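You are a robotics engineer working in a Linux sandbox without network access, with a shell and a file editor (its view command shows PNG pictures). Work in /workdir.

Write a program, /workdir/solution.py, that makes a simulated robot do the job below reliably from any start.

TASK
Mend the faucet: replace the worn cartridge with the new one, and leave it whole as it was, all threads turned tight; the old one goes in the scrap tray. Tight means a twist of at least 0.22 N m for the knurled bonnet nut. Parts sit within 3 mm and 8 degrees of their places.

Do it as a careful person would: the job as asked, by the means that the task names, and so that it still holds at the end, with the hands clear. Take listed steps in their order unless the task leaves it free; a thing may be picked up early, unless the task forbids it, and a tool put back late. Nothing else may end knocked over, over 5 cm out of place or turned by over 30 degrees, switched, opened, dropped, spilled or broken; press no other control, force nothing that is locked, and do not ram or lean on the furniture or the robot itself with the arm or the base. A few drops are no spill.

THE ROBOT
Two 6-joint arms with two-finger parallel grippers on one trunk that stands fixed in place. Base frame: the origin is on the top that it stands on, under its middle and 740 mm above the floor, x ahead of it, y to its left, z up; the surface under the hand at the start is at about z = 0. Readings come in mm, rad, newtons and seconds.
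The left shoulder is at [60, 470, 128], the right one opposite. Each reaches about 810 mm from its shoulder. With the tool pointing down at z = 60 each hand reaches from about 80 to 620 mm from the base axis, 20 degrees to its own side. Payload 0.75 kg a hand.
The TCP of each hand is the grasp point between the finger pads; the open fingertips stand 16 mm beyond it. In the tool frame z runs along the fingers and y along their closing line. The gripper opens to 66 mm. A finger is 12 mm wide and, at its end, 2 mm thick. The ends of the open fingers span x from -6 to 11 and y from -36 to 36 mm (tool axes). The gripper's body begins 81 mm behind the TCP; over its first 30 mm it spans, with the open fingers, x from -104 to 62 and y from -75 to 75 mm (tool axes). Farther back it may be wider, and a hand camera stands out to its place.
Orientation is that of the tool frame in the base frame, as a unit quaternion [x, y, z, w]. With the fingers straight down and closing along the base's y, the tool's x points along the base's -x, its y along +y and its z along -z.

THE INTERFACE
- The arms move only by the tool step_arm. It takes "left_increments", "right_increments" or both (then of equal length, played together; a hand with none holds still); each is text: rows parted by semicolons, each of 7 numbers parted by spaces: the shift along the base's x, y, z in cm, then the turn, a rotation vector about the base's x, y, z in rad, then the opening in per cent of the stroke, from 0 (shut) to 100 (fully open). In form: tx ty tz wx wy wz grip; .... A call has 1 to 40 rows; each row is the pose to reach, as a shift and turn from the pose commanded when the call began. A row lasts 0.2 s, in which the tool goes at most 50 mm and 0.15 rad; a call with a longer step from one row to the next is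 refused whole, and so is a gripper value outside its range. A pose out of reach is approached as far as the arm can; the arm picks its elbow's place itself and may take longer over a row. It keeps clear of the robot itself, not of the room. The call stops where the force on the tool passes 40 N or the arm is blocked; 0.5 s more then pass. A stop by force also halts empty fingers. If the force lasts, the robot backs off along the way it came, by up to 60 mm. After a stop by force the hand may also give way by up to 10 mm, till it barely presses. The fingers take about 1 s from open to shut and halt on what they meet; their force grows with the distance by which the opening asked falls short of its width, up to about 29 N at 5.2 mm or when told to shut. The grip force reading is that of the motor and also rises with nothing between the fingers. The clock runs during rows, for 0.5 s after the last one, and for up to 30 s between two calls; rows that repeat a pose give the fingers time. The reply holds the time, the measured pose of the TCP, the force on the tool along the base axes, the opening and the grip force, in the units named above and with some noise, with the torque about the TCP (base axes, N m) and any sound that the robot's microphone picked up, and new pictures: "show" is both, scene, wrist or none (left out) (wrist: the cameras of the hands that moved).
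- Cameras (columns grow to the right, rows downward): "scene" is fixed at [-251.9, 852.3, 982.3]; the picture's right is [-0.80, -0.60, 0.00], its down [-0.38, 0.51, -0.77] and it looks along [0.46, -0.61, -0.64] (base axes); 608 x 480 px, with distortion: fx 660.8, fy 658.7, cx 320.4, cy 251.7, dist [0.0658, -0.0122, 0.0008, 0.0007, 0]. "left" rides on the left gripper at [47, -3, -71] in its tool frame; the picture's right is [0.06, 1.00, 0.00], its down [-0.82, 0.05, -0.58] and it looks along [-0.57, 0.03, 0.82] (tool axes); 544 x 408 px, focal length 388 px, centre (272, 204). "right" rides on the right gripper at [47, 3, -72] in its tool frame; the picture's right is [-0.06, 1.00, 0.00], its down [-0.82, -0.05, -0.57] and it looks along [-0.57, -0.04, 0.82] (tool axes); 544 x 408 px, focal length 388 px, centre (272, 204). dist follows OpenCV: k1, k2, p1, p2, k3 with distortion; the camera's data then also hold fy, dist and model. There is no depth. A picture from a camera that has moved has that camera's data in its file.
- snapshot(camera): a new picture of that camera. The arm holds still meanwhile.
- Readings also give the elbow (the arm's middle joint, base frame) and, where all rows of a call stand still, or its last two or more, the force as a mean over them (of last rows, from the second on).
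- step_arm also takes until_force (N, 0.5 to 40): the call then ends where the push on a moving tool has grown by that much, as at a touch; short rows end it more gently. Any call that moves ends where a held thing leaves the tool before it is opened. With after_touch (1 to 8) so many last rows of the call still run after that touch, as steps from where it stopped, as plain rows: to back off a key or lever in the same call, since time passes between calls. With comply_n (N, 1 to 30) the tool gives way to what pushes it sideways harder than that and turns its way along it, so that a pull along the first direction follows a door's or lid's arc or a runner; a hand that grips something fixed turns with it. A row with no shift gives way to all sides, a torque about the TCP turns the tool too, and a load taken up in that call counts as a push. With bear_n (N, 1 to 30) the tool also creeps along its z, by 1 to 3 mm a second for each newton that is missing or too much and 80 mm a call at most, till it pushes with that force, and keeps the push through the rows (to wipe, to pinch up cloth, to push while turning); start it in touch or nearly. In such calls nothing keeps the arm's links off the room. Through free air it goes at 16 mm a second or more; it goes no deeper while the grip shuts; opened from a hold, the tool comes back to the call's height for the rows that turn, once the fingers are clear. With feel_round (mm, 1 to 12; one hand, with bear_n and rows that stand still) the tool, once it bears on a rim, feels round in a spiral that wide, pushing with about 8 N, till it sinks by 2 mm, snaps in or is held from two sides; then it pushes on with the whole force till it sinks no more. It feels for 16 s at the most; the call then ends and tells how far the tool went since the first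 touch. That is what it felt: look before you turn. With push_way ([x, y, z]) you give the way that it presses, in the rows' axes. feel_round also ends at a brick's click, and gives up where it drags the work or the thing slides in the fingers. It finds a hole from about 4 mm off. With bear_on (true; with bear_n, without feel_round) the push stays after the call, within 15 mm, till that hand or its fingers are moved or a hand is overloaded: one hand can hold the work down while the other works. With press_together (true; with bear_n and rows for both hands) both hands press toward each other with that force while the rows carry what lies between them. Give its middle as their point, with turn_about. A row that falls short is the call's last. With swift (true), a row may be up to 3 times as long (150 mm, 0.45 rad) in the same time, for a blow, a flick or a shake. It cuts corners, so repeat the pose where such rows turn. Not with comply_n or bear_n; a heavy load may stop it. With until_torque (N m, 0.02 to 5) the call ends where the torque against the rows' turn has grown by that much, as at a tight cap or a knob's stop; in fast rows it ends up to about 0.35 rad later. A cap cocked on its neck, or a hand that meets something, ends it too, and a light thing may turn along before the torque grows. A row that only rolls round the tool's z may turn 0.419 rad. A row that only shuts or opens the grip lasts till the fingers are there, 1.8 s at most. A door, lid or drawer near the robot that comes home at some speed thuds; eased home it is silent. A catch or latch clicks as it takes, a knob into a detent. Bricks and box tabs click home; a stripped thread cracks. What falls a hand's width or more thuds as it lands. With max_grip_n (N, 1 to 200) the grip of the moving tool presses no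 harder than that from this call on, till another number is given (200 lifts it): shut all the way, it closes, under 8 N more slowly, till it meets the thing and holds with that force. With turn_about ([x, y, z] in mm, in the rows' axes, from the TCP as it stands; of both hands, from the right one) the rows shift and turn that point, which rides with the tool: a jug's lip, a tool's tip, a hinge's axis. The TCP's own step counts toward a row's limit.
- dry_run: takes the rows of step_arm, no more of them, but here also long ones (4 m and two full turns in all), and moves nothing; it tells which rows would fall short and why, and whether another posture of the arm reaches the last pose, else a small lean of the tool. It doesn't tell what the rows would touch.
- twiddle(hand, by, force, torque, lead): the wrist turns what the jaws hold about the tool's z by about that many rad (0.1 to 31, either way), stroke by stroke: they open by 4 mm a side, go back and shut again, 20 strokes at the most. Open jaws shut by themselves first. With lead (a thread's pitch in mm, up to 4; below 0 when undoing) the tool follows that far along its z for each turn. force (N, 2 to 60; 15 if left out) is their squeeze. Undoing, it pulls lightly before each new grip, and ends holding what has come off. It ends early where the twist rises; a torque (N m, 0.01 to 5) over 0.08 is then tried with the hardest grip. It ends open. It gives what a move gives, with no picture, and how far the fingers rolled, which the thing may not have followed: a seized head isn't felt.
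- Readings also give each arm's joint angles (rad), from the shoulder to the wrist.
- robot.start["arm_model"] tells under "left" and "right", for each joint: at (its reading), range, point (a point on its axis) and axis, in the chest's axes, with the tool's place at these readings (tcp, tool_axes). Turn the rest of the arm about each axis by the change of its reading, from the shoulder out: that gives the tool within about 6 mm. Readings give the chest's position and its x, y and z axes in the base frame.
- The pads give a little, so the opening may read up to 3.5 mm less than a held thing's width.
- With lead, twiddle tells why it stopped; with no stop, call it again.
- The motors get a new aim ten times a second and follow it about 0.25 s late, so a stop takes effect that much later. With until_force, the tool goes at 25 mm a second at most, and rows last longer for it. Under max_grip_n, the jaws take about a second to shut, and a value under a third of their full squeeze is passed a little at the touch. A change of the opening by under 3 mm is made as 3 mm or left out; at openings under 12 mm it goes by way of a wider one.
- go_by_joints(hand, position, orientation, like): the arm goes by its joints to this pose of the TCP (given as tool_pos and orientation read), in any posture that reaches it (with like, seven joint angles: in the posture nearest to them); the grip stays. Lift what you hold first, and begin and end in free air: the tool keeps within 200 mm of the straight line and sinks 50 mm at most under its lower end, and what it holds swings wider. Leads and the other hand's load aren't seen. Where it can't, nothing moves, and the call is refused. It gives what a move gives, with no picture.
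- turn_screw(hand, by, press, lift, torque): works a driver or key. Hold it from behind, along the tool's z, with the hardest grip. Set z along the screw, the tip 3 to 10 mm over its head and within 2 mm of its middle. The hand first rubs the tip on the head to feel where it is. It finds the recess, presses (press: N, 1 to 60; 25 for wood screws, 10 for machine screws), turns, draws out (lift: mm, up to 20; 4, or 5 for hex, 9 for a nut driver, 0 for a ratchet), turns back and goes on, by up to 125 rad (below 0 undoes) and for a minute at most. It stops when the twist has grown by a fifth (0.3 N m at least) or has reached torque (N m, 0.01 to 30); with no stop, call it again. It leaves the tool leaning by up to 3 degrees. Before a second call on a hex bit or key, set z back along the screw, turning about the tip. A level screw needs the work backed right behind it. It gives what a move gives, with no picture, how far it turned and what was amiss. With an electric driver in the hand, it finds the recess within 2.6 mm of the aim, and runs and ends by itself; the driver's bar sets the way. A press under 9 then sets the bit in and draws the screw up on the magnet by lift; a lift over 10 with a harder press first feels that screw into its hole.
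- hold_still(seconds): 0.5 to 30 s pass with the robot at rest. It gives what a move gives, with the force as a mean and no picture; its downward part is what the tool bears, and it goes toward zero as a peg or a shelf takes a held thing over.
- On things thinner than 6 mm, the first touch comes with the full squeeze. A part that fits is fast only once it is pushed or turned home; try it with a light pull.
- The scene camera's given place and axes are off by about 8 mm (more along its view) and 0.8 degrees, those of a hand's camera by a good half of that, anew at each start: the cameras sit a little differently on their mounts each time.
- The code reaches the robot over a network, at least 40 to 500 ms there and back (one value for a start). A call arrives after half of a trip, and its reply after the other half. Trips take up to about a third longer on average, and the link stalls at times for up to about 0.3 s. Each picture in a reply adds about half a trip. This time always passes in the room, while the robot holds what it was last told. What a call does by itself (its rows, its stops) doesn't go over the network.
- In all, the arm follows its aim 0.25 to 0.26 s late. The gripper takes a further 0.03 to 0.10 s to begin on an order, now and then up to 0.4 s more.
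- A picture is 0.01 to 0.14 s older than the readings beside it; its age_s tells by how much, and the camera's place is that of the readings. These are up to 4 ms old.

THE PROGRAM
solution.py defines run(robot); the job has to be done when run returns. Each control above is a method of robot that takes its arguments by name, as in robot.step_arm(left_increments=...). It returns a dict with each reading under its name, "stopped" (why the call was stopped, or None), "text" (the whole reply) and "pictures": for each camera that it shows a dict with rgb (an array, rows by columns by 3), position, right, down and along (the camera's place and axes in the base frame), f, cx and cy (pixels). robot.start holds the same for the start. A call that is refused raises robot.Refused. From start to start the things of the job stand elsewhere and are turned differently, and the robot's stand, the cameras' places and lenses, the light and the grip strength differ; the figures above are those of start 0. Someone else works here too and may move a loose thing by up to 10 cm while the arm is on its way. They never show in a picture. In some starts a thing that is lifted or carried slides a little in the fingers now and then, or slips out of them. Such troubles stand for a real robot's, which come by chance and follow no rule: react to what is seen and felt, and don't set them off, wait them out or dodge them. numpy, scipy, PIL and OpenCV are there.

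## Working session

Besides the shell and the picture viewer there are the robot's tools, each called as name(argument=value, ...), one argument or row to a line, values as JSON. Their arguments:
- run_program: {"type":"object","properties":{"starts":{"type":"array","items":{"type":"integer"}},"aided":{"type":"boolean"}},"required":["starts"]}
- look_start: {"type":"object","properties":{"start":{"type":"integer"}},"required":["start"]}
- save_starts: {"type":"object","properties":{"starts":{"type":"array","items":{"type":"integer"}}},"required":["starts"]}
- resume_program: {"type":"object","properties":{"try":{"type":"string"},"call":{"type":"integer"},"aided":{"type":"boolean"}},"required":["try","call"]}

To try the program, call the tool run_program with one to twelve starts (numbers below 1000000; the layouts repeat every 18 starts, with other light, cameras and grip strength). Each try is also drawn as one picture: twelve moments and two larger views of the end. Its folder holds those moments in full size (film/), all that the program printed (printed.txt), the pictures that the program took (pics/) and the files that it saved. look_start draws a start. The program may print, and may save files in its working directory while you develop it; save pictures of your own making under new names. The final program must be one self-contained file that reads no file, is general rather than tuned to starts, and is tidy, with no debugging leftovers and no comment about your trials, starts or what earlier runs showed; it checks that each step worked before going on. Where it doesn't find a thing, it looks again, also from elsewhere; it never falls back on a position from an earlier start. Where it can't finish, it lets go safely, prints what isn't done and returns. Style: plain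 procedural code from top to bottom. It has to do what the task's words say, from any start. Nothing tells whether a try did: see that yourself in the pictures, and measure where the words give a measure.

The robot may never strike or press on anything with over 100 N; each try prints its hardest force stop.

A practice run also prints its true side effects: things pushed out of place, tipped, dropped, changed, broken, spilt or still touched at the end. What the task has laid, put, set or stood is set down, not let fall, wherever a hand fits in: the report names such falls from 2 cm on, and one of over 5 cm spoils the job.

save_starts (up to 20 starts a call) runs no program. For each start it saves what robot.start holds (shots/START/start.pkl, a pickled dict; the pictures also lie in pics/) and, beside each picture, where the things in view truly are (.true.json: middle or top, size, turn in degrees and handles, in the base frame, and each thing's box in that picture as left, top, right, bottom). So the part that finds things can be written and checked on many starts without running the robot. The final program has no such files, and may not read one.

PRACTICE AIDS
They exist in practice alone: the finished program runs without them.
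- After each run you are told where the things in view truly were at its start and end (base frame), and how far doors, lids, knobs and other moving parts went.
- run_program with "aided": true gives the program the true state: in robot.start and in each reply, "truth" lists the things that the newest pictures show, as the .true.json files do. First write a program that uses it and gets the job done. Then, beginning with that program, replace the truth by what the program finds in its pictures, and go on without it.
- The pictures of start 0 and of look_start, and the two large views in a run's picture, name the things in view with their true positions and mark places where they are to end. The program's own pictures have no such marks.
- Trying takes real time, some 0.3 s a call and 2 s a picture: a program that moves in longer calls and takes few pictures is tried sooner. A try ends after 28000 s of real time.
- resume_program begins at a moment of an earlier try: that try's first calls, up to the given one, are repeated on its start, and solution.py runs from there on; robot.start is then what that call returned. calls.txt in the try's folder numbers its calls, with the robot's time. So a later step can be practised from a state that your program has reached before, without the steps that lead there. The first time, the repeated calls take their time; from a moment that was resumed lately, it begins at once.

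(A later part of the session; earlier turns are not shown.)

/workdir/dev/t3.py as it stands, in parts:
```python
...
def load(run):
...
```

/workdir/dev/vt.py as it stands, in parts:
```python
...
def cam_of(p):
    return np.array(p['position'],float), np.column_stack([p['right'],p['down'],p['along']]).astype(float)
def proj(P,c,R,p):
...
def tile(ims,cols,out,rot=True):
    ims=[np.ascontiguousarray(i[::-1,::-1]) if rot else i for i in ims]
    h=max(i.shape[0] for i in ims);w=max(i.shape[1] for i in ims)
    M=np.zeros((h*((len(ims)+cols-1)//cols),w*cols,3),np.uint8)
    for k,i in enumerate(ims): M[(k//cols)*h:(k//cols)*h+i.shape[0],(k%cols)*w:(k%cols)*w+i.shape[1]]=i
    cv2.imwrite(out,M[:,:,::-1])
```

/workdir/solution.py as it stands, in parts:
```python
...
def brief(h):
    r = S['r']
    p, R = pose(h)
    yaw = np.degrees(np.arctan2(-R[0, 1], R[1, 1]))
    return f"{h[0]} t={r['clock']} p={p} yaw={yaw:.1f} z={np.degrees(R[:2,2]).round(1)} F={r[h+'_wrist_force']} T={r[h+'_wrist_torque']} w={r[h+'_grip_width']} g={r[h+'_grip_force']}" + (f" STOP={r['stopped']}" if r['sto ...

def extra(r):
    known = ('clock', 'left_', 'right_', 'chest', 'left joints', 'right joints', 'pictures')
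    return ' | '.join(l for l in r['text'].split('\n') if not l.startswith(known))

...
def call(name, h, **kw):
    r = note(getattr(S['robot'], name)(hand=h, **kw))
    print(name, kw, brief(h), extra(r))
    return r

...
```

```bash
mkdir -p /workdir/src; cd /workdir/src; cat > a_base.py <<'EOF'
"""Replace the worn cartridge of a single-lever faucet.

Both hands first calibrate themselves on the faucet with their own cameras. The nearer hand
takes off lever, dome cap and bonnet nut and stands them on the bench. The right hand sets the
worn cartridge in the scrap tray and the left hand fits the new one. The nearer hand then
screws the nut tight and presses cap and lever home.

Lengths are in mm, angles in degrees (joints in rad), poses are 4 x 4 matrices. A part's frame
has its origin in the middle of its underside, z up, and -y toward spout, key or lever arm.
"""
import cv2
import numpy as np
from scipy.ndimage import gaussian_filter1d
from scipy.optimize import least_squares
from scipy.spatial.transform import Rotation

HANDS = ("left", "right")
SIDE = {"left": 1, "right": -1}
FULL_OPENING = 66.0
FINGERTIP = 16.0        # the fingertips lie this far beyond the TCP
PAD_MIDDLE = 2.0        # and the middle of the pads this far along the tool's x

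# The arm's errors: six joint offsets and the wrist's sag (degrees), a height offset (mm),
# then the shift (mm) and turn (degrees) of the camera on its mount.
ERROR_SPREAD = np.array([0.7, 0.7, 1.5, 3, 3, 3, 0.5, 4, 5, 5, 6, 0.5, 0.5, 0.5])

state = {}


class Trouble(Exception):
    """A step that cannot be done."""


# ---------------------------------------------------------------- poses

def pose(position=(0, 0, 0), turn=(0, 0, 0)):
    """A pose from a position and a rotation vector."""
    result = np.eye(4)
    result[:3, :3] = cv2.Rodrigues(np.radians(np.array(turn, float)))[0]
    result[:3, 3] = position
    return result


def inverse(frame):
    return np.linalg.inv(frame)


def carry(frame, points):
    return np.asarray(points, float) @ frame[:3, :3].T + frame[:3, 3]


def turn_of(frame):
    return Rotation.from_matrix(frame[:3, :3]).as_rotvec(degrees=True)


def wrap(angle):
    return (angle + 180) % 360 - 180


def heading(frame):
    """How far a frame's y axis is turned from the base's y, seen from above."""
    return np.degrees(np.arctan2(-frame[0, 1], frame[1, 1]))


def slant(frame):
    """The angle between a frame's z axis and the plumb line."""
    return np.degrees(np.arccos(min(1.0, abs(frame[2, 2]))))


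def standing(x, y, z=0.0, yaw=0.0):
    return pose((x, y, z), (0, 0, yaw))


def raised(frame, height):
    return pose((0, 0, height)) @ frame


def pointing(position, yaw, tilt=0.0):
    """A tool pose with level closing line, the fingers tilted from straight down toward yaw."""
    return pose(position, (0, 0, yaw)) @ pose(turn=(0, 180 - tilt, 0))


# ---------------------------------------------------------------- the arms

def note(reply):
    state["reading"] = reply
    return reply


def read(hand, name):
    return np.array(state["reading"][f"{hand}_{name}"], float)


def read_joints(hand):
    return read(hand, "joint angles")[state[hand]["moving"]]


def read_tool(hand):
    tool = pose(read(hand, "tool_pos"))
    tool[:3, :3] = Rotation.from_quat(read(hand, "orientation")).as_matrix()
    return tool


def set_up(robot):
    state.clear()
    state["robot"] = robot
    note(robot.start)
    chest = np.array(robot.start["chest position"], float)
    for hand in HANDS:
        model = robot.start["arm_model"][hand]
        lengths = np.linalg.norm(model["axis"], axis=1)
        moving = lengths > 0.5
        tool = pose(chest + model["tcp"])
        tool[:3, :3] = Rotation.from_matrix(np.transpose(model["tool_axes"])).as_matrix()
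        state[hand] = {
            "moving": moving,
            "at": np.array(model["at"])[moving],
            "range": np.array(model["range"])[moving],
            "points": np.array(model["point"])[moving] + chest,
            "axes": np.array(model["axis"])[moving] / lengths[moving, None],
            "tool": tool,
            "errors": np.zeros(len(ERROR_SPREAD)),
            "opening": FULL_OPENING,
        }
        state[hand]["mount"] = inverse(read_tool(hand)) @ given_camera(robot.start["pictures"][hand])


def forward(hand, joints):
    """The tool's pose at these joint angles, and a point and direction of each joint's axis."""
    arm = state[hand]
    rotation, shift = np.eye(3), np.zeros(3)
    points, axes = np.empty((6, 3)), np.empty((6, 3))
    for k, angle in enumerate(joints - arm["at"]):
        points[k] = rotation @ arm["points"][k] + shift
        axes[k] = rotation @ arm["axes"][k]
        rotation = rotation @ cv2.Rodrigues(arm["axes"][k] * angle)[0]
        shift = points[k] - rotation @ arm["points"][k]
    moved = np.eye(4)
    moved[:3, :3], moved[:3, 3] = rotation, shift
    return moved @ arm["tool"], points, axes


def joint_offsets(tool, axes, errors):
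    """True joint angles less those read; the wrist also gives way to the hand's weight."""
    offsets = errors[:6].copy()
    offsets[3:5] += errors[6] * (axes[3:5] @ (-tool[1, 2], tool[0, 2], 0))
    return np.radians(offsets)


def corrected(hand, tool, joints, errors):
    """Where a tool truly is that is read at this pose."""
    nominal, _, axes = forward(hand, joints)
    true = forward(hand, joints + joint_offsets(nominal, axes, errors))[0]
    return raised(true @ inverse(nominal) @ tool, errors[7])


def tool_now(hand):
    return corrected(hand, read_tool(hand), read_joints(hand), state[hand]["errors"])


def solve_joints(hand, goal, joints):
    """The joint readings near the given ones that bring the true tool to goal, and the miss."""
    errors = state[hand]["errors"]
    goal = raised(goal, -errors[7])
    for _ in range(25):
        nominal, _, axes = forward(hand, joints)
        tool, points, axes = forward(hand, joints + joint_offsets(nominal, axes, errors))
        turn = cv2.Rodrigues(goal[:3, :3] @ tool[:3, :3].T)[0].ravel()
        miss = np.r_[goal[:3, 3] - tool[:3, 3], 200 * turn]
        if np.abs(miss).max() < 0.02:
            break
        jacobian = np.vstack([np.cross(axes, tool[:3, 3] - points).T, 200 * axes.T])
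        step = np.linalg.solve(jacobian.T @ jacobian + 9 * np.eye(6), jacobian.T @ miss)
        joints = joints + step * min(1.0, 0.3 / np.abs(step).max())
        joints[2] = max(joints[2], 0.25)
    return joints, np.linalg.norm(miss)


def leeway(hand, joints):
    """How far (rad) a posture is from the joints' ends, a stretched elbow and a straight wrist."""
    low, high = state[hand]["range"].T
    return min((joints - low).min(), (high - joints).min(), joints[2] - 0.38, joints[4] - 0.2)


def plan_line(hand, joints, start, goal, pace=35.0):
    """Postures along the straight line from start to goal, and the least leeway on it."""
    yaws = heading(start), heading(goal)
    leans = [pose(turn=(0, 0, -yaw)) @ frame for yaw, frame in zip(yaws, (start, goal))]
    lean = turn_of(leans[1] @ inverse(leans[0]))
    way = goal[:3, 3] - start[:3, 3]
    shortest = wrap(yaws[1] - yaws[0])
    plans = []
    for swing in (shortest, shortest - np.copysign(360, shortest)):
        count = int(max(np.linalg.norm(way) / pace, np.hypot(swing, np.linalg.norm(lean)) / 7)) + 1
        postures, least = [joints], np.inf
        for part in np.arange(1, count + 1) / count:
            point = pose(turn=(0, 0, yaws[0] + swing * part)) @ pose(turn=lean * part) @ leans[0]
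            point[:3, 3] = start[:3, 3] + way * part
            posture, miss = solve_joints(hand, point, postures[-1])
            postures.append(posture)
            least = min(least, leeway(hand, posture) - miss / 10)
        plans.append((postures[1:], least))
        low, high = state[hand]["range"][5]
        if low < postures[-1][5] < high:
            return plans[-1]
    return max(plans, key=lambda plan: plan[1])


def route_leeway(hand, goals):
    """The least leeway on the way from where the hand is through these poses."""
    joints, start, least = read_joints(hand), tool_now(hand), np.inf
    for goal in goals:
        postures, room = plan_line(hand, joints, start, goal, pace=80)
        joints, start, least = postures[-1], goal, min(least, room)
        if least < -0.3:
            break
    return least


def step(hand, rows, **options):
    """Play rows of shift (mm) and turn (degrees) with the hand's present opening."""
    grip = 100 * state[hand]["opening"] / FULL_OPENING
    lines = [np.r_[np.array(row[:3]) / 10, np.radians(row[3:]), grip] for row in rows]
    text = "; ".join(" ".join(f"{value:.4f}" for value in line) for line in lines)
    return note(state["robot"].step_arm(**{f"{hand}_increments": text}, **options))


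def move(hand, goal, pace=35.0, rest=1, **options):
    """Move the true tool straight to goal, at most pace mm a row; stops at a stopped call."""
    start = tool_now(hand)
    first = solve_joints(hand, start, read_joints(hand))[0]
    postures = [first] + plan_line(hand, first, start, goal, pace)[0]
    frames = [forward(hand, posture)[0] for posture in postures]
    for begin in range(0, len(frames) - 1, 22):
        origin = frames[begin]
        rows = [np.r_[frame[:3, 3] - origin[:3, 3], turn_of(frame @ inverse(origin))]
                for frame in frames[begin + 1:begin + 23]]
        if begin + 23 >= len(frames):
            rows += rows[-1:] * rest
        reply = step(hand, rows, **options)
        if reply["stopped"]:
            break
    return reply


def set_grip(hand, opening, **options):
    state[hand]["opening"] = min(opening, FULL_OPENING)
    return step(hand, [np.zeros(6)] * 3, **options)


def shoulder(hand):
    return state[hand]["points"][1]


def bearing(hand, point):
    """The direction and distance from a hand's shoulder to a point, seen from above."""
    x, y = np.array(point[:2]) - shoulder(hand)[:2]
    return np.degrees(np.arctan2(y, x)), np.hypot(x, y)


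EOF
cat > b_vision.py <<'EOF'
# ---------------------------------------------------------------- pictures

ANY, WARMER, COOLER, DARKER = range(4)      # how the inside of an outline differs from the outside


def given_camera(picture):
    camera = pose(picture["position"])
    axes = np.column_stack([picture["right"], picture["down"], picture["along"]])
    camera[:3, :3] = Rotation.from_matrix(axes).as_matrix()
    return camera


def look(hand):
    """A picture of the resting hand's camera, with the readings that go with it."""
    picture = step(hand, [np.zeros(6)] * 2, show="wrist")["pictures"][hand]
    return {
        "hand": hand,
        "rgb": cv2.GaussianBlur(picture["rgb"].astype(np.float32), (0, 0), 0.8),
        "f": picture["f"],
        "centre": np.array([picture["cx"], picture["cy"]]),
        "tool": read_tool(hand),
        "joints": read_joints(hand),
        "width": float(read(hand, "grip_width")),
        "given": given_camera(picture),
    }


def mount(hand, errors=None):
    """The camera's pose in the tool's frame."""
    errors = state[hand]["errors"] if errors is None else errors
    return state[hand]["mount"] @ pose(errors[8:11], errors[11:14])


def tool_of(view, errors=None):
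    errors = state[view["hand"]]["errors"] if errors is None else errors
    return corrected(view["hand"], view["tool"], view["joints"], errors)


def camera_of(view, errors=None):
    return tool_of(view, errors) @ mount(view["hand"], errors)


def project(view, in_camera, points):
    points = carry(in_camera, points)
    return view["centre"] + view["f"] * points[..., :2] / np.maximum(points[..., 2:], 1.0)


def on_level(view, pixels, height):
    """Where the lines of sight through these pixels meet a level plane."""
    camera = camera_of(view)
    flat = (np.atleast_2d(pixels) - view["centre"]) / view["f"]
    rays = np.c_[flat, np.ones(len(flat))] @ camera[:3, :3].T
    return camera[:3, 3] + rays * (height - camera[2, 3]) / np.minimum(rays[:, 2:], -0.02)


def sample(image, pixels, outside=0):
    pixels = pixels.astype(np.float32)
    return cv2.remap(image, pixels[..., 0], pixels[..., 1], cv2.INTER_LINEAR,
                     borderMode=cv2.BORDER_CONSTANT, borderValue=outside)


def warmth(rgb):
    return np.log((rgb[..., 0] + 8) / (rgb[..., 2] + 8))


def redness(rgb):
    red, green, blue = np.moveaxis(rgb, -1, 0)
    return np.minimum(red - 2 * green + blue, red - blue) / (red + 25)


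def blueness(rgb):
    red, green, blue = np.moveaxis(rgb, -1, 0)
    return (blue - (red + green) / 2) / (blue + 25)


def patches(score, level, smallest=5):
    """The patches where score passes level: rows of column, row and area."""
    count, _, stats, middles = cv2.connectedComponentsWithStats((score > level).astype(np.uint8))
    found = np.c_[middles, stats[:, cv2.CC_STAT_AREA]][1:count]
    return found[found[:, 2] >= smallest]


def find_dot(view, colour, pixel, radius, reach):
    """The middle of a dot of this colour and about this radius (pixels) near a pixel, or None."""
    span = int(reach + 2 * radius + 4)
    grid = np.stack(np.meshgrid(*[np.arange(-span, span + 1)] * 2), -1) + np.round(pixel)
    score = colour(sample(view["rgb"], grid))
    smooth = cv2.blur(score, (int(radius) // 2 * 2 + 1,) * 2)
    smooth[np.linalg.norm(grid - pixel, axis=-1) > reach + radius] = -1
    peak = np.unravel_index(smooth.argmax(), smooth.shape)
    if smooth[peak] < 0.12:
        return None
    ground = max(np.median(score[np.linalg.norm(grid - grid[peak], axis=-1) < 2.2 * radius + 2]), 0)
    labels = cv2.connectedComponents((score > (smooth[peak] + ground) / 2).astype(np.uint8))[1]
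    dot = labels == labels[peak]
    if labels[peak] == 0 or not 0.3 < dot.sum() / (np.pi * radius ** 2) < 1.7:
        return None
    return grid[dot].mean(0)


# ---------------------------------------------------------------- outlines
# An outline is an array with a row for each sample: a point, a second point a little farther
# along the edge (so that the inside lies to the left as the camera sees it) and the contrast.

def segment(start, end, contrast, count):
    start, end = np.array(start, float), np.array(end, float)
    points = start + (end - start) * ((np.arange(count) + 1) / (count + 1))[:, None]
    return np.c_[points, points + (end - start) / 100, np.full(count, contrast)]


def arc(radius, height, contrast, middle=0.0, span=360.0, count=48):
    angles = np.radians(middle + span * ((np.arange(count) + 0.5) / count - 0.5))
    ends = [np.c_[radius * np.cos(a), radius * np.sin(a), np.full(count, height)]
            for a in (angles, angles + 0.01)]
    return np.c_[ends[0], ends[1], np.full(count, contrast)]


def unhidden(outline, eye, posts):
    """The samples that no post (radius, bottom, top) on the part's axis hides from the eye."""
    points = outline[:, :3]
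    rays = eye - points
    keep = np.ones(len(points), bool)
    for radius, bottom, top in posts:
        first, last = [np.clip((z - points[:, 2]) / rays[:, 2], 0, 1) for z in (bottom, top)]
        nearest = -(points[:, :2] * rays[:, :2]).sum(1) / (rays[:, :2] ** 2).sum(1)
        passing = points[:, :2] + rays[:, :2] * np.clip(nearest, first, last)[:, None]
        keep &= (np.linalg.norm(passing, axis=1) > radius) | (last <= first)
    return outline[keep]


def finger_outline(width):
    pieces = []
    for side in (-1, 1):
        y = side * width / 2
        corners = [(-10.7, y, -30), (-2.6, y, FINGERTIP), (7.5, y, FINGERTIP),
                   (7.5, y + side * 1.1, FINGERTIP), (12, y + side * 19.3, -15)][::-side]
        counts = [24, 6, 0, 20][::-side]
        pieces += [segment(a, b, DARKER, n) for a, b, n in zip(corners, corners[1:], counts) if n]
    return np.vstack(pieces)


def open_area(view):
    """Which pixels are free of the fingers and the picture's rim."""
    if "open" not in view:
        area = np.zeros(view["rgb"].shape[:2], np.uint8)
        area[3:-3, 3:-3] = 1
        in_camera = inverse(mount(view["hand"]))
        for side in (-1, 1):
            y = side * view["width"] / 2
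            corners = [(-15, y, -55), (-2.6, y, FINGERTIP), (7.5, y, FINGERTIP),
                       (15, y + side * 32, -36), (15, y + side * 60, -36), (0, y + side * 60, -60)]
            hull = cv2.convexHull(project(view, in_camera, corners).astype(np.int32))
            cv2.fillConvexPoly(area, hull, 0)
            cv2.polylines(area, [hull], True, 0, 7)
        view["open"] = area
    return view["open"]


def find_edges(view, in_camera, outline, reach):
    """Search across each sample of an outline for its edge: model points, pixels and normals."""
    pixels = project(view, in_camera, outline[:, :3])
    along = project(view, in_camera, outline[:, 3:6]) - pixels
    normals = np.c_[-along[:, 1], along[:, 0]] / (np.linalg.norm(along, axis=1)[:, None] + 1e-9)
    offsets = np.arange(-reach - 4, reach + 4.1, 0.5)
    lines = pixels[:, None] + normals[:, None] * offsets[:, None]
    colours = sample(view["rgb"], lines)
    slope = np.linalg.norm(gaussian_filter1d(colours, 1.5, axis=1, order=1), axis=2)
    inner, outer = np.roll(colours, 6, 1), np.roll(colours, -6, 1)
    warmer = warmth(inner) - warmth(outer)
    darker = np.log((outer.sum(2) + 30) / (inner.sum(2) + 30))
    contrast = outline[:, 6:7].astype(int)
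    fitting = np.choose(contrast, [np.ones_like(warmer), warmer / 0.5, -warmer / 0.3, darker])
    usable = (sample(open_area(view), lines) > 0) | (contrast == DARKER)
    usable &= (np.abs(offsets) <= reach) & (fitting > 0.4) & (colours.min(2) + colours.max(2) > 0)
    usable &= (slope >= np.roll(slope, 1, 1)) & (slope > np.roll(slope, -1, 1)) & (slope > 1.0)
    nearness = 1 - 0.5 * (offsets / reach) ** 2
    score = np.where(usable, np.sqrt(slope) * np.minimum(fitting, 1) * nearness, 0)
    found = score.max(1) > 0
    rows, best = np.flatnonzero(found), score.argmax(1)[found]
    before, at, after = slope[rows, best - 1], slope[rows, best], slope[rows, best + 1]
    exact = offsets[best] + 0.25 * (before - after) / (before - 2 * at + after)
    return outline[found, :3], pixels[found] + normals[found] * exact[:, None], normals[found]


def measure(view, in_camera, shape, reach):
    """Find a shape's edges and dots: model points, pixels, weighted normals, samples in view."""
    outline, dots = shape(inverse(in_camera)[:3, 3])
    found = [find_edges(view, in_camera, outline, reach)]
    for point, radius, colour in dots:
        size = view["f"] * radius / np.linalg.norm(carry(in_camera, point))
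        pixel = find_dot(view, colour, project(view, in_camera, point), size, reach)
        if pixel is not None:
            found.append((np.tile(point, (8, 1)), np.tile(pixel, (8, 1)), np.tile(np.eye(2), (4, 1))))
    return [np.vstack(column) for column in zip(*found)]


def misfit(view, in_camera, measured):
    points, pixels, normals = measured
    return ((project(view, in_camera, points) - pixels) * normals).sum(1)


def fit(sights, frames, values, spread, reaches):
    """Adjust values till the shapes lie on their edges.

    sights are pairs of view and shape, frames(values) gives each shape's pose in its camera,
    spread is how far each value is expected to be from 0, reaches are the search widths of the
    rounds. Returns the values and, for each sight, how many samples agree with them.
    """
    def residuals(trial, measured, scale):
        pixels = np.concatenate([misfit(view, frame, found) for (view, _), frame, found
                                 in zip(sights, frames(trial), measured)]) / scale
        return np.r_[0.7 * np.sign(pixels) * np.sqrt(np.log1p(pixels ** 2)), trial / spread]

    for reach in reaches:
        measured = [measure(view, frame, shape, reach) for (view, shape), frame in zip(sights, frames(values))]
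        values = least_squares(residuals, values, args=(measured, max(0.7, reach / 5)),
                               x_scale=spread, max_nfev=12, ftol=1e-4).x
    agreeing = [int((np.abs(misfit(view, frame, found)) < 1.2).sum())
                for (view, _), frame, found in zip(sights, frames(values), measured)]
    return values, agreeing


def fit_part(view, shape, guess, spread, reaches=(12, 6, 3), pivot=0.0):
    """A part's pose from one picture, and how many samples agree; it tilts about height pivot."""
    def placed(values):
        return pose(values[:3]) @ guess @ pose((0, 0, pivot), values[3:]) @ pose((0, 0, -pivot))

    from_base = inverse(camera_of(view))
    values, agreeing = fit([(view, shape)], lambda values: [from_base @ placed(values)],
                           np.zeros(6), np.array(spread, float), reaches)
    return placed(values), agreeing[0]


EOF
cat > c_parts.py <<'EOF'
# ---------------------------------------------------------------- the parts' shapes
# A shape gives, for an eye in the part's frame, the outline and the dots (point, radius, colour).

SLAB = np.array([(-90, 50), (-90, -100), (90, -100), (90, 50)], float)
SLAB_TOP = 36.0
LEVER_SEAT, LEVER_HEIGHT = 137.0, 26.0
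LEVER_DOTS = np.array([(-4, -5.5, LEVER_HEIGHT + 0.2), (4, -5.5, LEVER_HEIGHT + 0.2)])


def slab_outline(eye, top):
    """The slab's edges that stand clear against the bench, beside a faucet that is top high."""
    edges = [segment((*a, SLAB_TOP), (*b, SLAB_TOP), COOLER, 30)
             for a, b in zip(SLAB, np.roll(SLAB, -1, 0))
             if np.linalg.det([b - a, eye[:2] - a]) > -2 * np.linalg.norm(b - a)]
    outline = unhidden(np.vstack(edges), eye, [(29, SLAB_TOP, top)])
    points, keep = outline[:, :3], np.ones(len(outline), bool)
    for height in [62, 80, 98] + [156] * (top > 156):
        passing = points + (eye - points) * (height - SLAB_TOP) / (eye[2] - SLAB_TOP)
        keep &= (np.abs(passing[:, 0]) > 19) | (passing[:, 1] > 0) | (passing[:, 1] < -124)
    return outline[keep]


def lever_dots(lift=0.0):
    return [(point + (0, 0, lift), 2.4, colour) for point, colour in zip(LEVER_DOTS, (redness, blueness))]


def whole_faucet(eye):
    return slab_outline(eye, LEVER_SEAT + LEVER_HEIGHT), lever_dots(LEVER_SEAT)


def fingers(width):
    return lambda eye: (finger_outline(width), [])


def lever_guesses(view, height):
    """Poses of a lever standing at this height that would explain a pair of red and blue dots."""
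    level = height + LEVER_DOTS[0, 2]
    reds, blues = [patches(colour(view["rgb"]) * open_area(view), 0.22) for colour in (redness, blueness)]
    guesses = []
    for red in on_level(view, reds[reds[:, 2] < 900, :2], level):
        for blue in on_level(view, blues[blues[:, 2] < 900, :2], level):
            gap = blue - red
            if 6.5 < np.linalg.norm(gap) < 9.8:
                yaw = np.degrees(np.arctan2(gap[1], gap[0]))
                guesses.append(standing(*(red + gap / 2)[:2], height, yaw) @ pose((0, -LEVER_DOTS[0, 1], 0)))
    return guesses


EOF
cat > d_calib.py <<'EOF'
# ---------------------------------------------------------------- finding the faucet, calibrating

TRAVEL_HEIGHT = 235.0


def park(hand):
    move(hand, pointing((190, SIDE[hand] * 340, 290), -SIDE[hand] * 45))


def calibrate_mount(hand, views):
    """Place the camera on its mount by the open fingers, which all these views show alike."""
    arm = state[hand]
    mounts = [inverse(view["tool"]) @ view["given"] for view in views]
    arm["mount"] = pose(np.mean([m[:3, 3] for m in mounts], 0), np.mean([turn_of(m) for m in mounts], 0))
    blend = dict(views[0], rgb=np.max([view["rgb"] for view in views], 0) / 2
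                 + np.mean([view["rgb"] for view in views], 0) / 2)
    sight = blend, fingers(np.mean([view["width"] for view in views]))
    arm["errors"], _ = fit([sight], lambda errors: [inverse(mount(hand, errors))],
                           arm["errors"], ERROR_SPREAD, (40, 20, 8, 3))
    for view in views:
        view.pop("open", None)
    return sight


def spot_faucet(view):
    """The whole faucet's pose if this view shows it, for a hand that may not be calibrated."""
    best, most = None, 45
    for lever in lever_guesses(view, LEVER_SEAT)[:6]:
        for yaw in (0, -7, 7):
            guess = raised(lever, -LEVER_SEAT) @ pose(turn=(0, 0, yaw))
            found, agreeing = fit_part(view, whole_faucet, guess, (8, 8, 10, 3, 3, 6), (30, 16, 8, 3), pivot=163)
            if agreeing > most and slant(found) < 10:
                best, most = found, agreeing
    return best


def find_faucet():
    for x, y, yaw in ((220, 240, -60), (280, 160, -70), (170, 160, -50), (200, 260, -20)):
        for hand in HANDS:
            move(hand, pointing((x, SIDE[hand] * y, 290), SIDE[hand] * yaw))
            view = look(hand)
            calibrate_mount(hand, [view])
            faucet = spot_faucet(view)
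            park(hand)
            if faucet is not None:
                top = carry(faucet, (0, 0, LEVER_SEAT))
                return standing(top[0], top[1], 0, heading(faucet))
    raise Trouble("the faucet was not found")


def viewpoint(hand, target, yaw, tilt, distance):
    """The tool pose from which the camera has a point in the clear part of its picture."""
    in_tool = carry(state[hand]["mount"], np.array([0, -0.1, 1]) * distance)
    tool = pointing((0, 0, 0), yaw, tilt)
    return pose(np.array(target) - carry(tool, in_tool)) @ tool


def calibrate(hand, faucet):
    """Look at the faucet from several sides, fit the arm's errors and return the faucet's pose."""
    arm = state[hand]
    outward = bearing(hand, faucet[:2, 3])[0]
    views, seen = [], []
    wishes = [(0, -15, 290), (0, 0, 230), (-90, 0, 220), (-45, 0, 220), (45, 0, 220), (90, 0, 220),
              (135, 0, 220), (0, 25, 220), (-30, 15, 260), (30, 15, 260), (0, 35, 260), (0, -5, 330)]
    for swing, tilt, distance in wishes:
        for extra in (0, 8, 16):
            goal = viewpoint(hand, carry(faucet, (0, -10, 95)), outward + SIDE[hand] * swing, tilt + extra, distance)
            goal[2, 3] = max(goal[2, 3], 205)
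            if route_leeway(hand, [goal]) > 0:
                move(hand, goal)
                views.append(look(hand))
                break
        if len(views) == 8:
            break
    if len(views) < 3:
        raise Trouble(f"the {hand} hand cannot get near the faucet")
    finger_sight = calibrate_mount(hand, views)
    for view in views:
        found = spot_faucet(view)
        if found is not None:
            seen.append((view, inverse(camera_of(view)) @ found))
    if len(seen) < 3:
        raise Trouble(f"the {hand} hand does not see the faucet")

    def placed(values):
        return pose((*values[-3:-1], 0)) @ faucet @ pose(turn=(0, 0, values[-1]))

    def frames(values):
        in_cameras = [inverse(camera_of(view, values[:-3])) @ placed(values) for view, _ in seen]
        return in_cameras + [inverse(mount(hand, values[:-3]))]

    def disagreement(values):
        marks = np.vstack([np.c_[SLAB, np.full(4, SLAB_TOP)], (0, 0, 163), (0, 0, 163)])
        gaps = [project(view, frame, marks) - project(view, found, marks)
                for (view, found), frame in zip(seen, frames(values))]
        return np.r_[np.ravel(gaps) / 2, (values[8:11] - arm["errors"][8:11]) * 2, values / spread]

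    spread = np.r_[ERROR_SPREAD, 100, 100, 30]
    values = least_squares(disagreement, np.r_[arm["errors"], 0, 0, 0], loss="soft_l1", x_scale=spread, max_nfev=20).x
    sights = [(view, whole_faucet) for view, _ in seen] + [finger_sight]
    values, agreeing = fit(sights, frames, values, spread, (10, 5, 3))
    arm["errors"] = values[:-3]
    print(hand, len(views), agreeing, values.round(2))
    return placed(values)


EOF
cat > ../dev/dbg.py <<'EOF'

# ================= development only
import pickle, time
np.set_printoptions(precision=2, suppress=True, linewidth=170)
LOG = []
_look = look
def look(hand):
    import inspect
    v = _look(hand)
    LOG.append(dict({k: x for k, x in v.items() if k != 'rgb'}, raw=state['reading']['pictures'][hand]['rgb'], who=[f.function for f in inspect.stack()[1:5]], errors=state[hand]['errors'].copy(), mount=state[hand]['mount'].copy(), truth=state['reading'].get('truth'), clock=state['reading']['clock'], call=NCALL[0]))
    return v
NCALL = [0]
VERBOSE = [False]
_step = step
def step(hand, rows, **o):
    r = _step(hand, rows, **o); NCALL[0] += 1
    if VERBOSE[0] or r['stopped'] or 'heard' in r['text'] or 'reach' in r['text']: say(hand, f'#{NCALL[0]}')
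    return r
def extra():
    known = ('clock', 'left_', 'right_', 'chest', 'left joints', 'right joints', 'pictures')
    return ' | '.join(l[:150] for l in state['reading']['text'].split('\n') if not l.startswith(known))
def say(hand, tag=''):
    T = tool_now(hand); r = state['reading']
    print(f"{tag} {hand[0]} t={r['clock']} p={T[:3,3].round(1)} yaw={heading(T):.1f} z={np.degrees(T[:2,2]).round(1)} F={r[hand+'_wrist_force']} T={r[hand+'_wrist_torque']} w={r[hand+'_grip_width']} {extra()}")
def truth(name):
    for t in state['reading'].get('truth', []):
        if t['name'] == name and 'centre' in t: return t
def show_truth(*names):
    print('   ', '; '.join(f"{t['name']} {t['centre']} yaw {t['yaw']} tilt {t['tilt']} z {t['foot_top_z']}" for t in state['reading'].get('truth', []) if 'centre' in t and 'size' in t and any(n in t['name'] for n in names) and 'leaflet' not in t['name']))
def dump():
    pickle.dump(dict(log=LOG, state={k: v for k, v in state.items() if k not in ('robot', 'reading')}), open('log.pkl', 'wb'))
def restore(robot, run):
    old = pickle.load(open(f'/workdir/runs/{run}/log.pkl', 'rb'))['state']
    state.clear(); state.update(old); state['robot'] = robot; note(robot.start)
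def fmt(T): return f"{T[:3,3].round(1)} yaw {heading(T):.1f} lean {np.degrees(T[:2,2]).round(1)}"
EOF
cat > ../dev/e5.py <<'EOF'
def run(robot):
    set_up(robot)
    try:
        t0 = time.process_time()
        for hand in HANDS: park(hand)
        faucet = find_faucet()
        print('faucet', fmt(faucet), time.process_time() - t0); show_truth('dome')
        for hand in HANDS:
            state[hand]['faucet'] = calibrate(hand, faucet)
            print(hand, fmt(state[hand]['faucet']), time.process_time() - t0)
            park(hand)
    finally:
        dump()
EOF
cat > ../mk.sh <<'EOF'
#!/bin/bash
cd /workdir; cat src/*.py dev/dbg.py dev/$1.py > solution.py; python3 -m py_compile solution.py
EOF
chmod +x ../mk.sh; ../mk.sh e5
```

```text
(no output)
```

run_program(
  starts=[4,0],
  aided=true,
)

```text
start 4: the program ran to its end; ended at 91 s after 39 calls; force stops 0; side effects: none; picture: runs/008_start4/film.png
truly, at the start (base frame, mm): faucet middle [277.0, 62.0, 59.0], turned -56.0 degrees; new cartridge middle [330.0, 356.0, 37.0], turned -140.0 degrees; chrome dome cap middle [306.0, 81.0, 121.0], turned -56.0 degrees; chrome lever handle middle [274.0, 60.0, 150.0], turned -56.0 degrees; white parts tray middle [311.0, 322.0, 8.0], turned -114.0 degrees; faucet leaflet middle [593.0, 187.0, 133.0], turned -98.0 degrees; scrap tray middle [332.0, -322.0, 15.0], turned -101.0 degrees
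truly, at the end (base frame, mm): faucet middle [277.0, 62.0, 59.0], turned -56.0 degrees; new cartridge middle [330.0, 356.0, 37.0], turned -140.0 degrees; chrome dome cap middle [306.0, 81.0, 121.0], turned -56.0 degrees; chrome lever handle middle [274.0, 60.0, 150.0], turned -56.0 degrees; scrap tray top [332.0, -322.0, 4.0], turned -101.0 degrees; white parts tray middle [311.0, 322.0, 8.0], turned -114.0 degrees; scrap tray middle [332.0, -322.0, 15.0], turned -101.0 degrees
faucet [289.8  64.8   0. ] yaw -58.4 lean [0. 0.] 0.15648183799999993
    chrome dome cap [306.0, 81.0, 121.0] yaw -56.0 tilt 0 z [107.0, 135.0]
left 8 [49, 81, 66, 83, 94] [ 0.01 -0.04  0.51 -2.37  1.38  2.16  0.23  0.86 -0.9   2.35  0.86  0.32  0.19  0.65 14.36 22.26  2.91]
left [304.2  87.    0. ] yaw -55.5 lean [0. 0.] 1.5633173169999999
right 8 [79, 68, 75, 50, 92, 52, 67] [ 0.    0.37 -0.26  1.09 -1.15 -1.22  0.12  1.74 -1.91  6.13  8.64  0.27  0.08  0.49 16.02 19.3   2.66]
right [305.8  84.1   0. ] yaw -55.8 lean [0. 0.] 4.500137038

start 0: the program ran to its end; ended at 73 s after 42 calls; force stops 0; side effects: none; picture: runs/008_start0/film.png
truly, at the start (base frame, mm): faucet middle [343.0, 8.0, 59.0], turned -115.0 degrees; new cartridge middle [334.0, 314.0, 37.0], turned 119.0 degrees; chrome dome cap middle [375.0, -7.0, 121.0], turned -115.0 degrees; chrome lever handle middle [341.0, 9.0, 150.0], turned -115.0 degrees; scrap tray top [330.0, -279.0, 4.0], turned -69.0 degrees; scrap tray middle [330.0, -279.0, 15.0], turned -69.0 degrees; white parts tray middle [327.0, 364.0, 8.0], turned -83.0 degrees; faucet leaflet middle [614.0, 259.0, 133.0], turned -91.0 degrees
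truly, at the end (base frame, mm): faucet middle [343.0, 8.0, 59.0], turned -115.0 degrees; new cartridge middle [334.0, 314.0, 37.0], turned 119.0 degrees; chrome dome cap middle [375.0, -7.0, 121.0], turned -115.0 degrees; chrome lever handle middle [341.0, 9.0, 150.0], turned -115.0 degrees; scrap tray top [330.0, -279.0, 4.0], turned -69.0 degrees; white parts tray middle [327.0, 364.0, 8.0], turned -83.0 degrees; scrap tray middle [330.0, -279.0, 15.0], turned -69.0 degrees; orange crew t-shirt middle [557.0, -368.0, 44.0], its own corners (two of the hem, then the upper outer ends) [[463.0, -375.0, 3.0], [567.0, -349.0, 2.0], [476.0, -496.0, 12.0], [488.0, -308.0, 1.0]], the middle of its top edge [667.0, -399.0, 5.0], 12% lying open
faucet [369.1  -4.8   0. ] yaw -114.6 lean [ 0. -0.] 0.25474154000000004
    chrome dome cap [375.0, -7.0, 121.0] yaw -115.0 tilt 0 z [107.0, 135.0]
left 8 [80, 68, 63, 53, 73, 52, 96] [ -0.     0.13  -0.62  -0.52   2.66   0.19   0.47   0.41   0.06   2.3  -10.56   0.08  -0.7    0.4    0.44  -1.06  -0.21]
left [369.6  -5.8   0. ] yaw -114.8 lean [0. 0.] 2.8121755690000003
right 8 [46, 66, 69, 95] [ 0.    0.54 -1.17 -0.65  1.2   0.23 -0.53 -2.03  0.87  2.08 -0.18  0.57  0.55 -0.27  6.64 -3.84 -0.51]
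right [375.8  -8.6   0. ] yaw -115.1 lean [0. 0.] 5.067711795
```

```bash
cd /workdir/dev; cat > off.py <<'EOF'
# offline access to the program's functions and logs
import glob, pickle, sys
exec(''.join(open(f).read() for f in sorted(glob.glob('/workdir/src/*.py'))))
np.set_printoptions(precision=2, suppress=True, linewidth=170)
def fmt(T): return f"{T[:3,3].round(1)} yaw {heading(T):.1f} lean {np.degrees(T[:2,2]).round(1)}"
def load(run):
    d=pickle.load(open(f'/workdir/runs/{run}/log.pkl','rb'))
    state.clear(); state.update(d['state'])
    for v in d['log']: v['rgb']=cv2.GaussianBlur(v['raw'].astype(np.float32),(0,0),0.8); v.pop('open',None)
    return d['log']
def overlay(view,items,s=1.0,reach=3,mask=False,gamma=0.8,crop=None):
    im=(255*(view['raw']/255.)**gamma).astype(np.uint8)
    if mask: im[open_area(view)==0]//=2
    im=cv2.resize(im,None,fx=s,fy=s,interpolation=cv2.INTER_CUBIC)
    def pt(p,col,r=1): 
        if np.abs(p).max()<5000: cv2.circle(im,tuple(int(x*16) for x in (p+.5)*s-.5),int(r*16),col,-1,cv2.LINE_AA,4)
    for shape,T in items:
        o,d=shape(inverse(T)[:3,3])
        for p in project(view,T,o[:,:3]): pt(p,(255,0,255),0.8)
        for p,_,_ in d: pt(project(view,T,p),(255,255,0),1.5)
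        if reach:
            m=measure(view,T,shape,reach)
            for p,e in zip(m[1],misfit(view,T,m)): pt(p,(0,255,0) if abs(e)<1.2 else (255,128,0),0.8)
    if crop: im=im[int(crop[1]*s):int(crop[3]*s),int(crop[0]*s):int(crop[2]*s)]
    return im
def tile(ims,cols,out='/workdir/pics/v.png',labels=None):
    ims=[np.ascontiguousarray(i[::-1,::-1]) for i in ims]
    h=max(i.shape[0] for i in ims);w=max(i.shape[1] for i in ims)
    M=np.zeros((h*((len(ims)+cols-1)//cols),w*cols,3),np.uint8)
    for k,i in enumerate(ims):
        if labels: cv2.putText(i,str(labels[k]),(4,14),cv2.FONT_HERSHEY_SIMPLEX,0.45,(255,255,0),1,cv2.LINE_AA)
        M[(k//cols)*h:(k//cols)*h+i.shape[0],(k%cols)*w:(k%cols)*w+i.shape[1]]=i
    cv2.imwrite(out,M[:,:,::-1])
EOF
cat > t9.py <<'EOF'
from off import *
L=load('008_start0');ims=[];lab=[]
for v in L:
    h=v['hand'];m=inverse(v['tool'])@v['given']
    g=lever_guesses(v,LEVER_SEAT);f=spot_faucet(v)
    print(h,m[:3,3],len(g),f is not None and fmt(f))
    if h=='right':
        ims.append(overlay(v,[(whole_faucet,inverse(camera_of(v))@state[h]['faucet']),(fingers(v['width']),inverse(mount(h)))],mask=True))
tile(ims[-9:],3)
EOF
python3 t9.py
```

```text
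left [ 47.65  -3.3  -70.51] 1 False
right [ 48.06   4.03 -71.29] 1 [373.9 -10.5  -0.2] yaw -115.0 lean [0.  0.2]
left [ 47.46  -2.97 -70.29] 1 [369.5  -5.8  -0.1] yaw -114.8 lean [-0.1  0. ]
left [ 47.39  -3.09 -70.74] 1 [370.1  -5.9   0.2] yaw -114.7 lean [-0.2  0.1]
left [ 47.32  -2.91 -70.29] 1 False
left [ 47.67  -2.65 -70.65] 1 [370.5  -6.3   0.3] yaw -114.9 lean [-0.4  0.1]
left [ 47.81  -3.21 -70.6 ] 1 [367.8  -4.8   2.1] yaw -115.1 lean [-0.6  1.3]
left [ 47.19  -2.84 -70.61] 1 [370.  -10.2  -3.4] yaw -114.8 lean [ 0.1 -0. ]
left [ 47.58  -3.23 -70.74] 1 [368.7  -5.7   0.3] yaw -114.9 lean [-0.5  0.3]
left [ 47.72  -3.28 -70.88] 1 [372.8 -11.8  -3.9] yaw -114.8 lean [ 0.4 -0.1]
right [ 48.2    3.89 -70.98] 1 [375.  -10.4  -0.5] yaw -115.2 lean [0.1 0.5]
right [ 48.33   3.89 -71.16] 1 False
right [ 47.14   4.01 -71.11] 0 False
right [ 48.74   2.96 -70.77] 1 [376.6  -8.9   0.2] yaw -115.4 lean [-0.4  0.1]
right [ 48.32   3.95 -71.56] 1 False
right [ 47.6    4.22 -71.04] 1 [375.5  -9.1   0.3] yaw -114.9 lean [0.2 0. ]
right [ 48.57   3.19 -71.43] 1 False
right [ 48.15   3.9  -71.67] 1 False
```

View /workdir/pics/v.png

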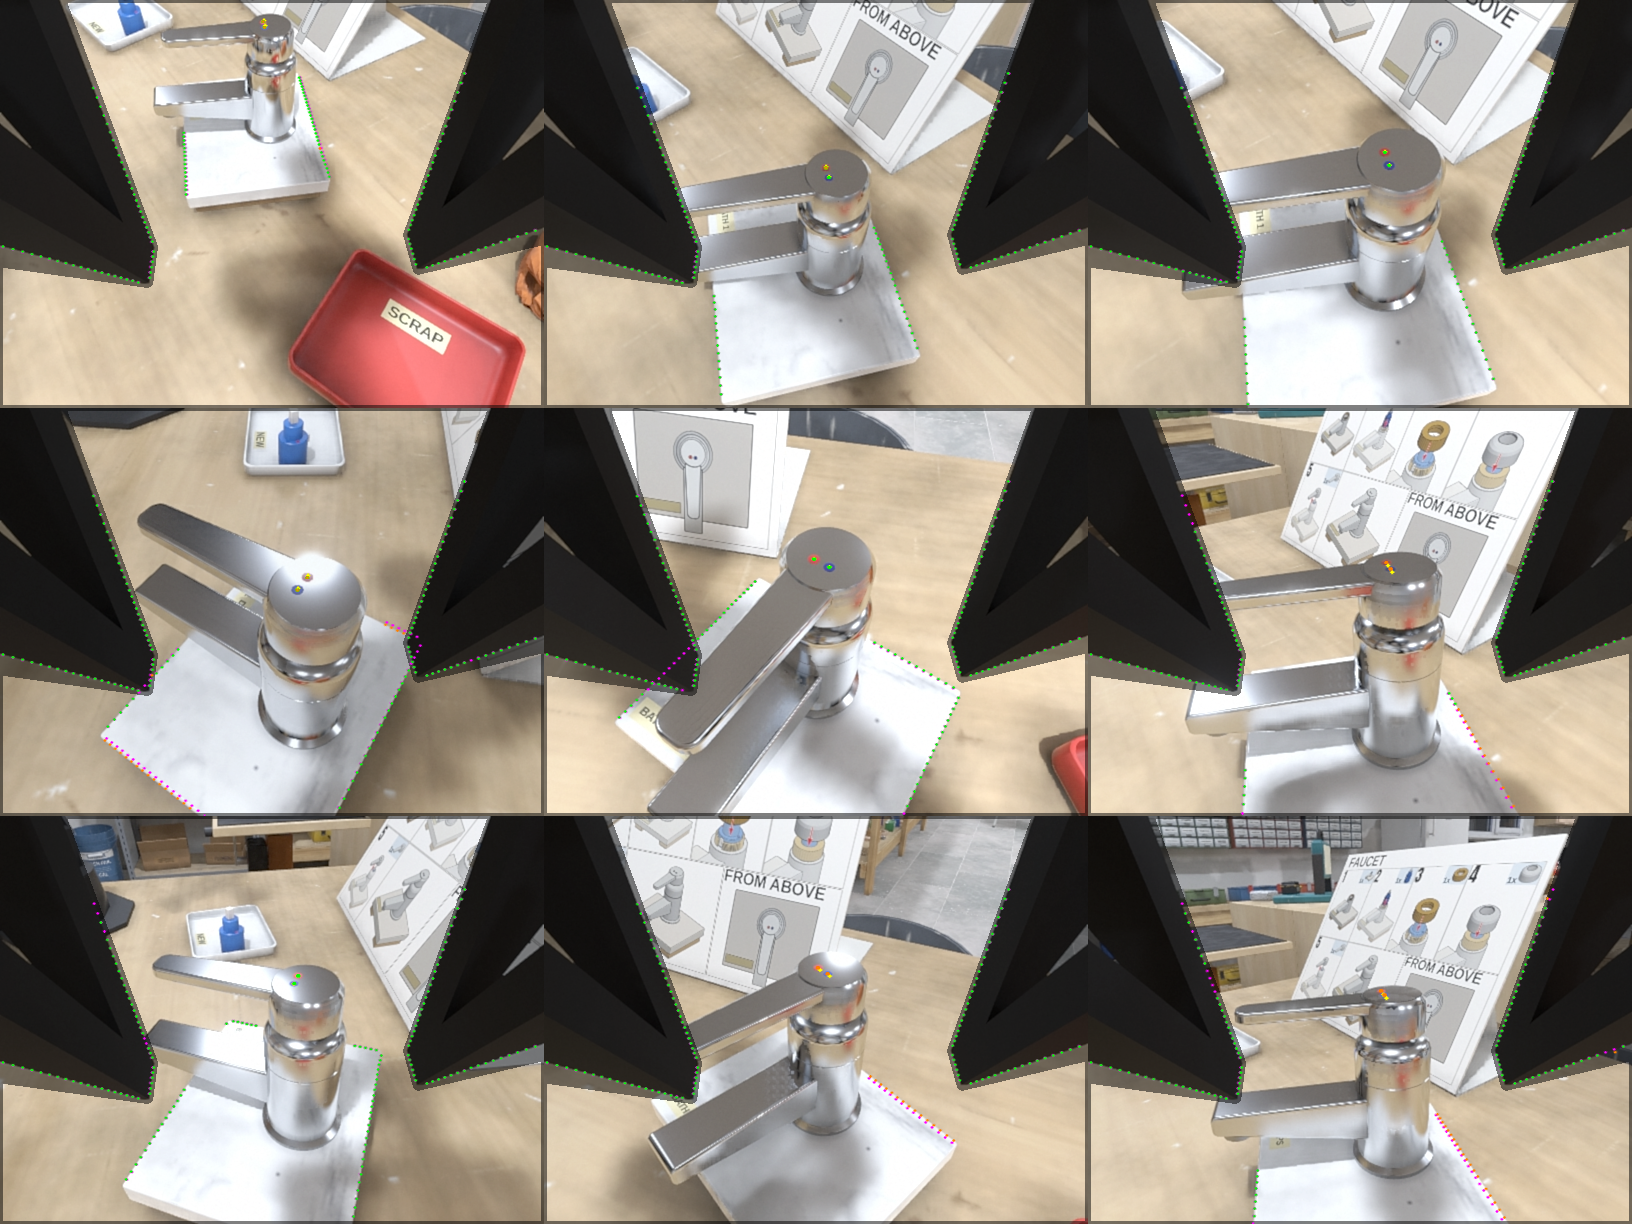

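```bash
cd /workdir; python3 - <<'EOF'
s=open('src/d_calib.py').read()
s=s.replace("""    def frames(values):
        in_cameras = [inverse(camera_of(view, values[:-3])) @ placed(values) for view, _ in seen]
""","""    def frames(values):
        in_cameras = [inverse(camera_of(view, values[:-3])) @ placed(values) for view in views]
""")
s=s.replace("""    for view in views:
        found = spot_faucet(view)
        if found is not None:
            seen.append((view, inverse(camera_of(view)) @ found))
    if len(seen) < 3:""","""    founds = [spot_faucet(view) for view in views]
    seen = [None if found is None else inverse(camera_of(view)) @ found for view, found in zip(views, founds)]
    if sum(found is not None for found in seen) < 3:""")
s=s.replace("for (view, found), frame in zip(seen, frames(values))]","for view, found, frame in zip(views, seen, frames(values)) if found is not None]")
s=s.replace("[(view, whole_faucet) for view, _ in seen]","[(view, whole_faucet) for view in views]")
s=s.replace("views, seen = [], []","views = []")
open('src/d_calib.py','w').write(s)
EOF
cat > dev/e6.py <<'EOF'
def err(hand, goal):
    T = tool_now(hand)
    return np.r_[goal[:3, 3] - T[:3, 3], turn_of(goal @ inverse(T))]
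def run(robot):
    restore(robot, '008_start4')
    hand = 'left'; F = state[hand]['faucet']
    try:
        rng = np.random.default_rng(0)
        for gain in (1.0, 0.6, 'dither'):
            for trial in range(3):
                goal = pointing(F[:3, 3] + [0, 0, 200], heading(F) + 90 - 40 * trial)
                move(hand, pose(rng.normal(0, 20, 3) + [0, 0, 30]) @ goal)
                move(hand, goal, rest=2)
                out = []
                for k in range(7):
                    e = err(hand, goal); out.append(f'{np.linalg.norm(e[:3]):.1f}/{np.linalg.norm(e[3:]):.1f}')
                    if gain == 'dither':
                        a = 1.0 if k == 0 else 0.0
                        d = np.array([4, 4, 4, .8, .8, .8])
                        rows = [e * 0.8 + a * d * s for s in (1, -0.8, 0.6, -0.45, 0.3, -0.15)] * (k == 0) + [e * 0.8] * 2
                        step(hand, rows)
                    else:
                        step(hand, [e * gain] * 2)
                print(gain, ' '.join(out), err(hand, goal))
    finally:
        dump()
EOF
./mk.sh e6
```

```text
(no output)
```

resume_program(
  try="008_start4",
  call=39,
  aided=true,
)

```text
start 4: the program ran to its end; ended at 220 s after 81 calls; force stops 0; side effects: none; picture: runs/009_start4/film.png
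truly, at the start (base frame, mm): faucet middle [277.0, 62.0, 59.0], turned -56.0 degrees; new cartridge middle [330.0, 356.0, 37.0], turned -140.0 degrees; chrome dome cap middle [306.0, 81.0, 121.0], turned -56.0 degrees; chrome lever handle middle [274.0, 60.0, 150.0], turned -56.0 degrees; white parts tray middle [311.0, 322.0, 8.0], turned -114.0 degrees; faucet leaflet middle [593.0, 187.0, 133.0], turned -98.0 degrees; scrap tray middle [332.0, -322.0, 15.0], turned -101.0 degrees
truly, at the end (base frame, mm): faucet middle [277.0, 62.0, 59.0], turned -56.0 degrees; new cartridge middle [330.0, 356.0, 37.0], turned -140.0 degrees; chrome dome cap middle [306.0, 81.0, 121.0], turned -56.0 degrees; chrome lever handle middle [274.0, 60.0, 150.0], turned -56.0 degrees; scrap tray top [332.0, -322.0, 4.0], turned -101.0 degrees; white parts tray middle [311.0, 322.0, 8.0], turned -114.0 degrees; scrap tray middle [332.0, -322.0, 15.0], turned -101.0 degrees; faucet leaflet middle [593.0, 187.0, 133.0], turned -98.0 degrees
1.0 5.8/0.6 0.7/0.2 0.5/0.2 1.6/0.2 1.5/0.4 3.9/0.5 3.4/0.4 [ 0.29 -0.1  -2.92  0.21  0.34 -0.01]
1.0 7.4/0.6 3.9/0.8 2.3/0.3 2.8/0.6 1.3/0.3 0.9/0.2 0.9/0.2 [-0.38 -1.41  0.53 -0.25  0.26 -0.24]
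1.0 5.1/0.2 1.1/0.3 0.9/0.2 0.8/0.2 2.1/0.6 1.6/0.5 1.8/0.5 [-0.01  1.97  0.42  0.38  0.09  0.  ]
0.6 6.1/0.4 5.0/0.4 2.2/0.2 0.9/0.2 0.7/0.2 0.6/0.2 0.5/0.1 [-0.47  0.11 -0.63  0.17  0.09  0.  ]
0.6 9.0/1.0 4.1/0.5 1.5/0.6 1.5/0.6 1.1/0.3 0.6/0.2 0.5/0.2 [-0.17  0.09  0.46  0.07 -0.1  -0.12]
0.6 8.3/1.1 4.0/0.9 3.7/0.6 2.4/0.3 1.5/0.3 1.1/0.6 1.2/0.6 [-1.65 -1.51 -0.53  0.02  0.11 -0.26]
dither 5.8/1.4 2.9/0.4 2.8/0.4 2.6/0.5 0.9/0.1 1.0/0.2 1.6/0.2 [-1.37  0.9  -0.64  0.05  0.05  0.14]
dither 8.8/0.8 3.3/0.2 2.4/0.3 3.8/0.3 3.6/0.4 2.4/0.4 1.4/0.4 [ 0.34 -1.68 -0.29 -0.16 -0.2  -0.12]
dither 9.4/0.9 3.2/0.5 0.7/0.3 0.9/0.3 1.8/0.5 4.0/0.5 4.1/0.6 [-0.7   0.41 -3.24  0.37  0.35 -0.02]
```

```bash
cd /workdir; cat > dev/e6.py <<'EOF'
def err(hand, goal):
    T = tool_now(hand)
    return np.r_[goal[:3, 3] - T[:3, 3], turn_of(goal @ inverse(T))]
def run(robot):
    restore(robot, '008_start4')
    hand = 'left'; F = state[hand]['faucet']
    try:
        goal = pointing(F[:3, 3] + [0, 0, 200], heading(F) + 90)
        move(hand, pose((20, 10, 40)) @ goal, rest=3)
        move(hand, goal, rest=0)
        for k in range(5):
            print('hold', err(hand, goal), read(hand, 'wrist_force'), state['reading']['clock'])
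            step(hand, [np.zeros(6)] * (1 if k < 3 else 15))
        for d in ([0, 0, -1], [0, 0, 1], [0.64, -0.77, 0], [-0.64, 0.77, 0], [.77, .64, 0], [-.77, -.64, 0]):
            out = []; p0 = tool_now(hand)[:3, 3]; F0 = []
            for k in range(9):
                step(hand, [np.r_[d, 0, 0, 0]])
                out.append((tool_now(hand)[:3, 3] - p0) @ d); F0.append(read(hand, 'wrist_force') @ d)
            print(d, np.round(out, 1), np.round(F0, 1), (tool_now(hand)[:3, 3] - p0).round(1))
    finally:
        dump()
EOF
./mk.sh e6
```

```text
(no output)
```

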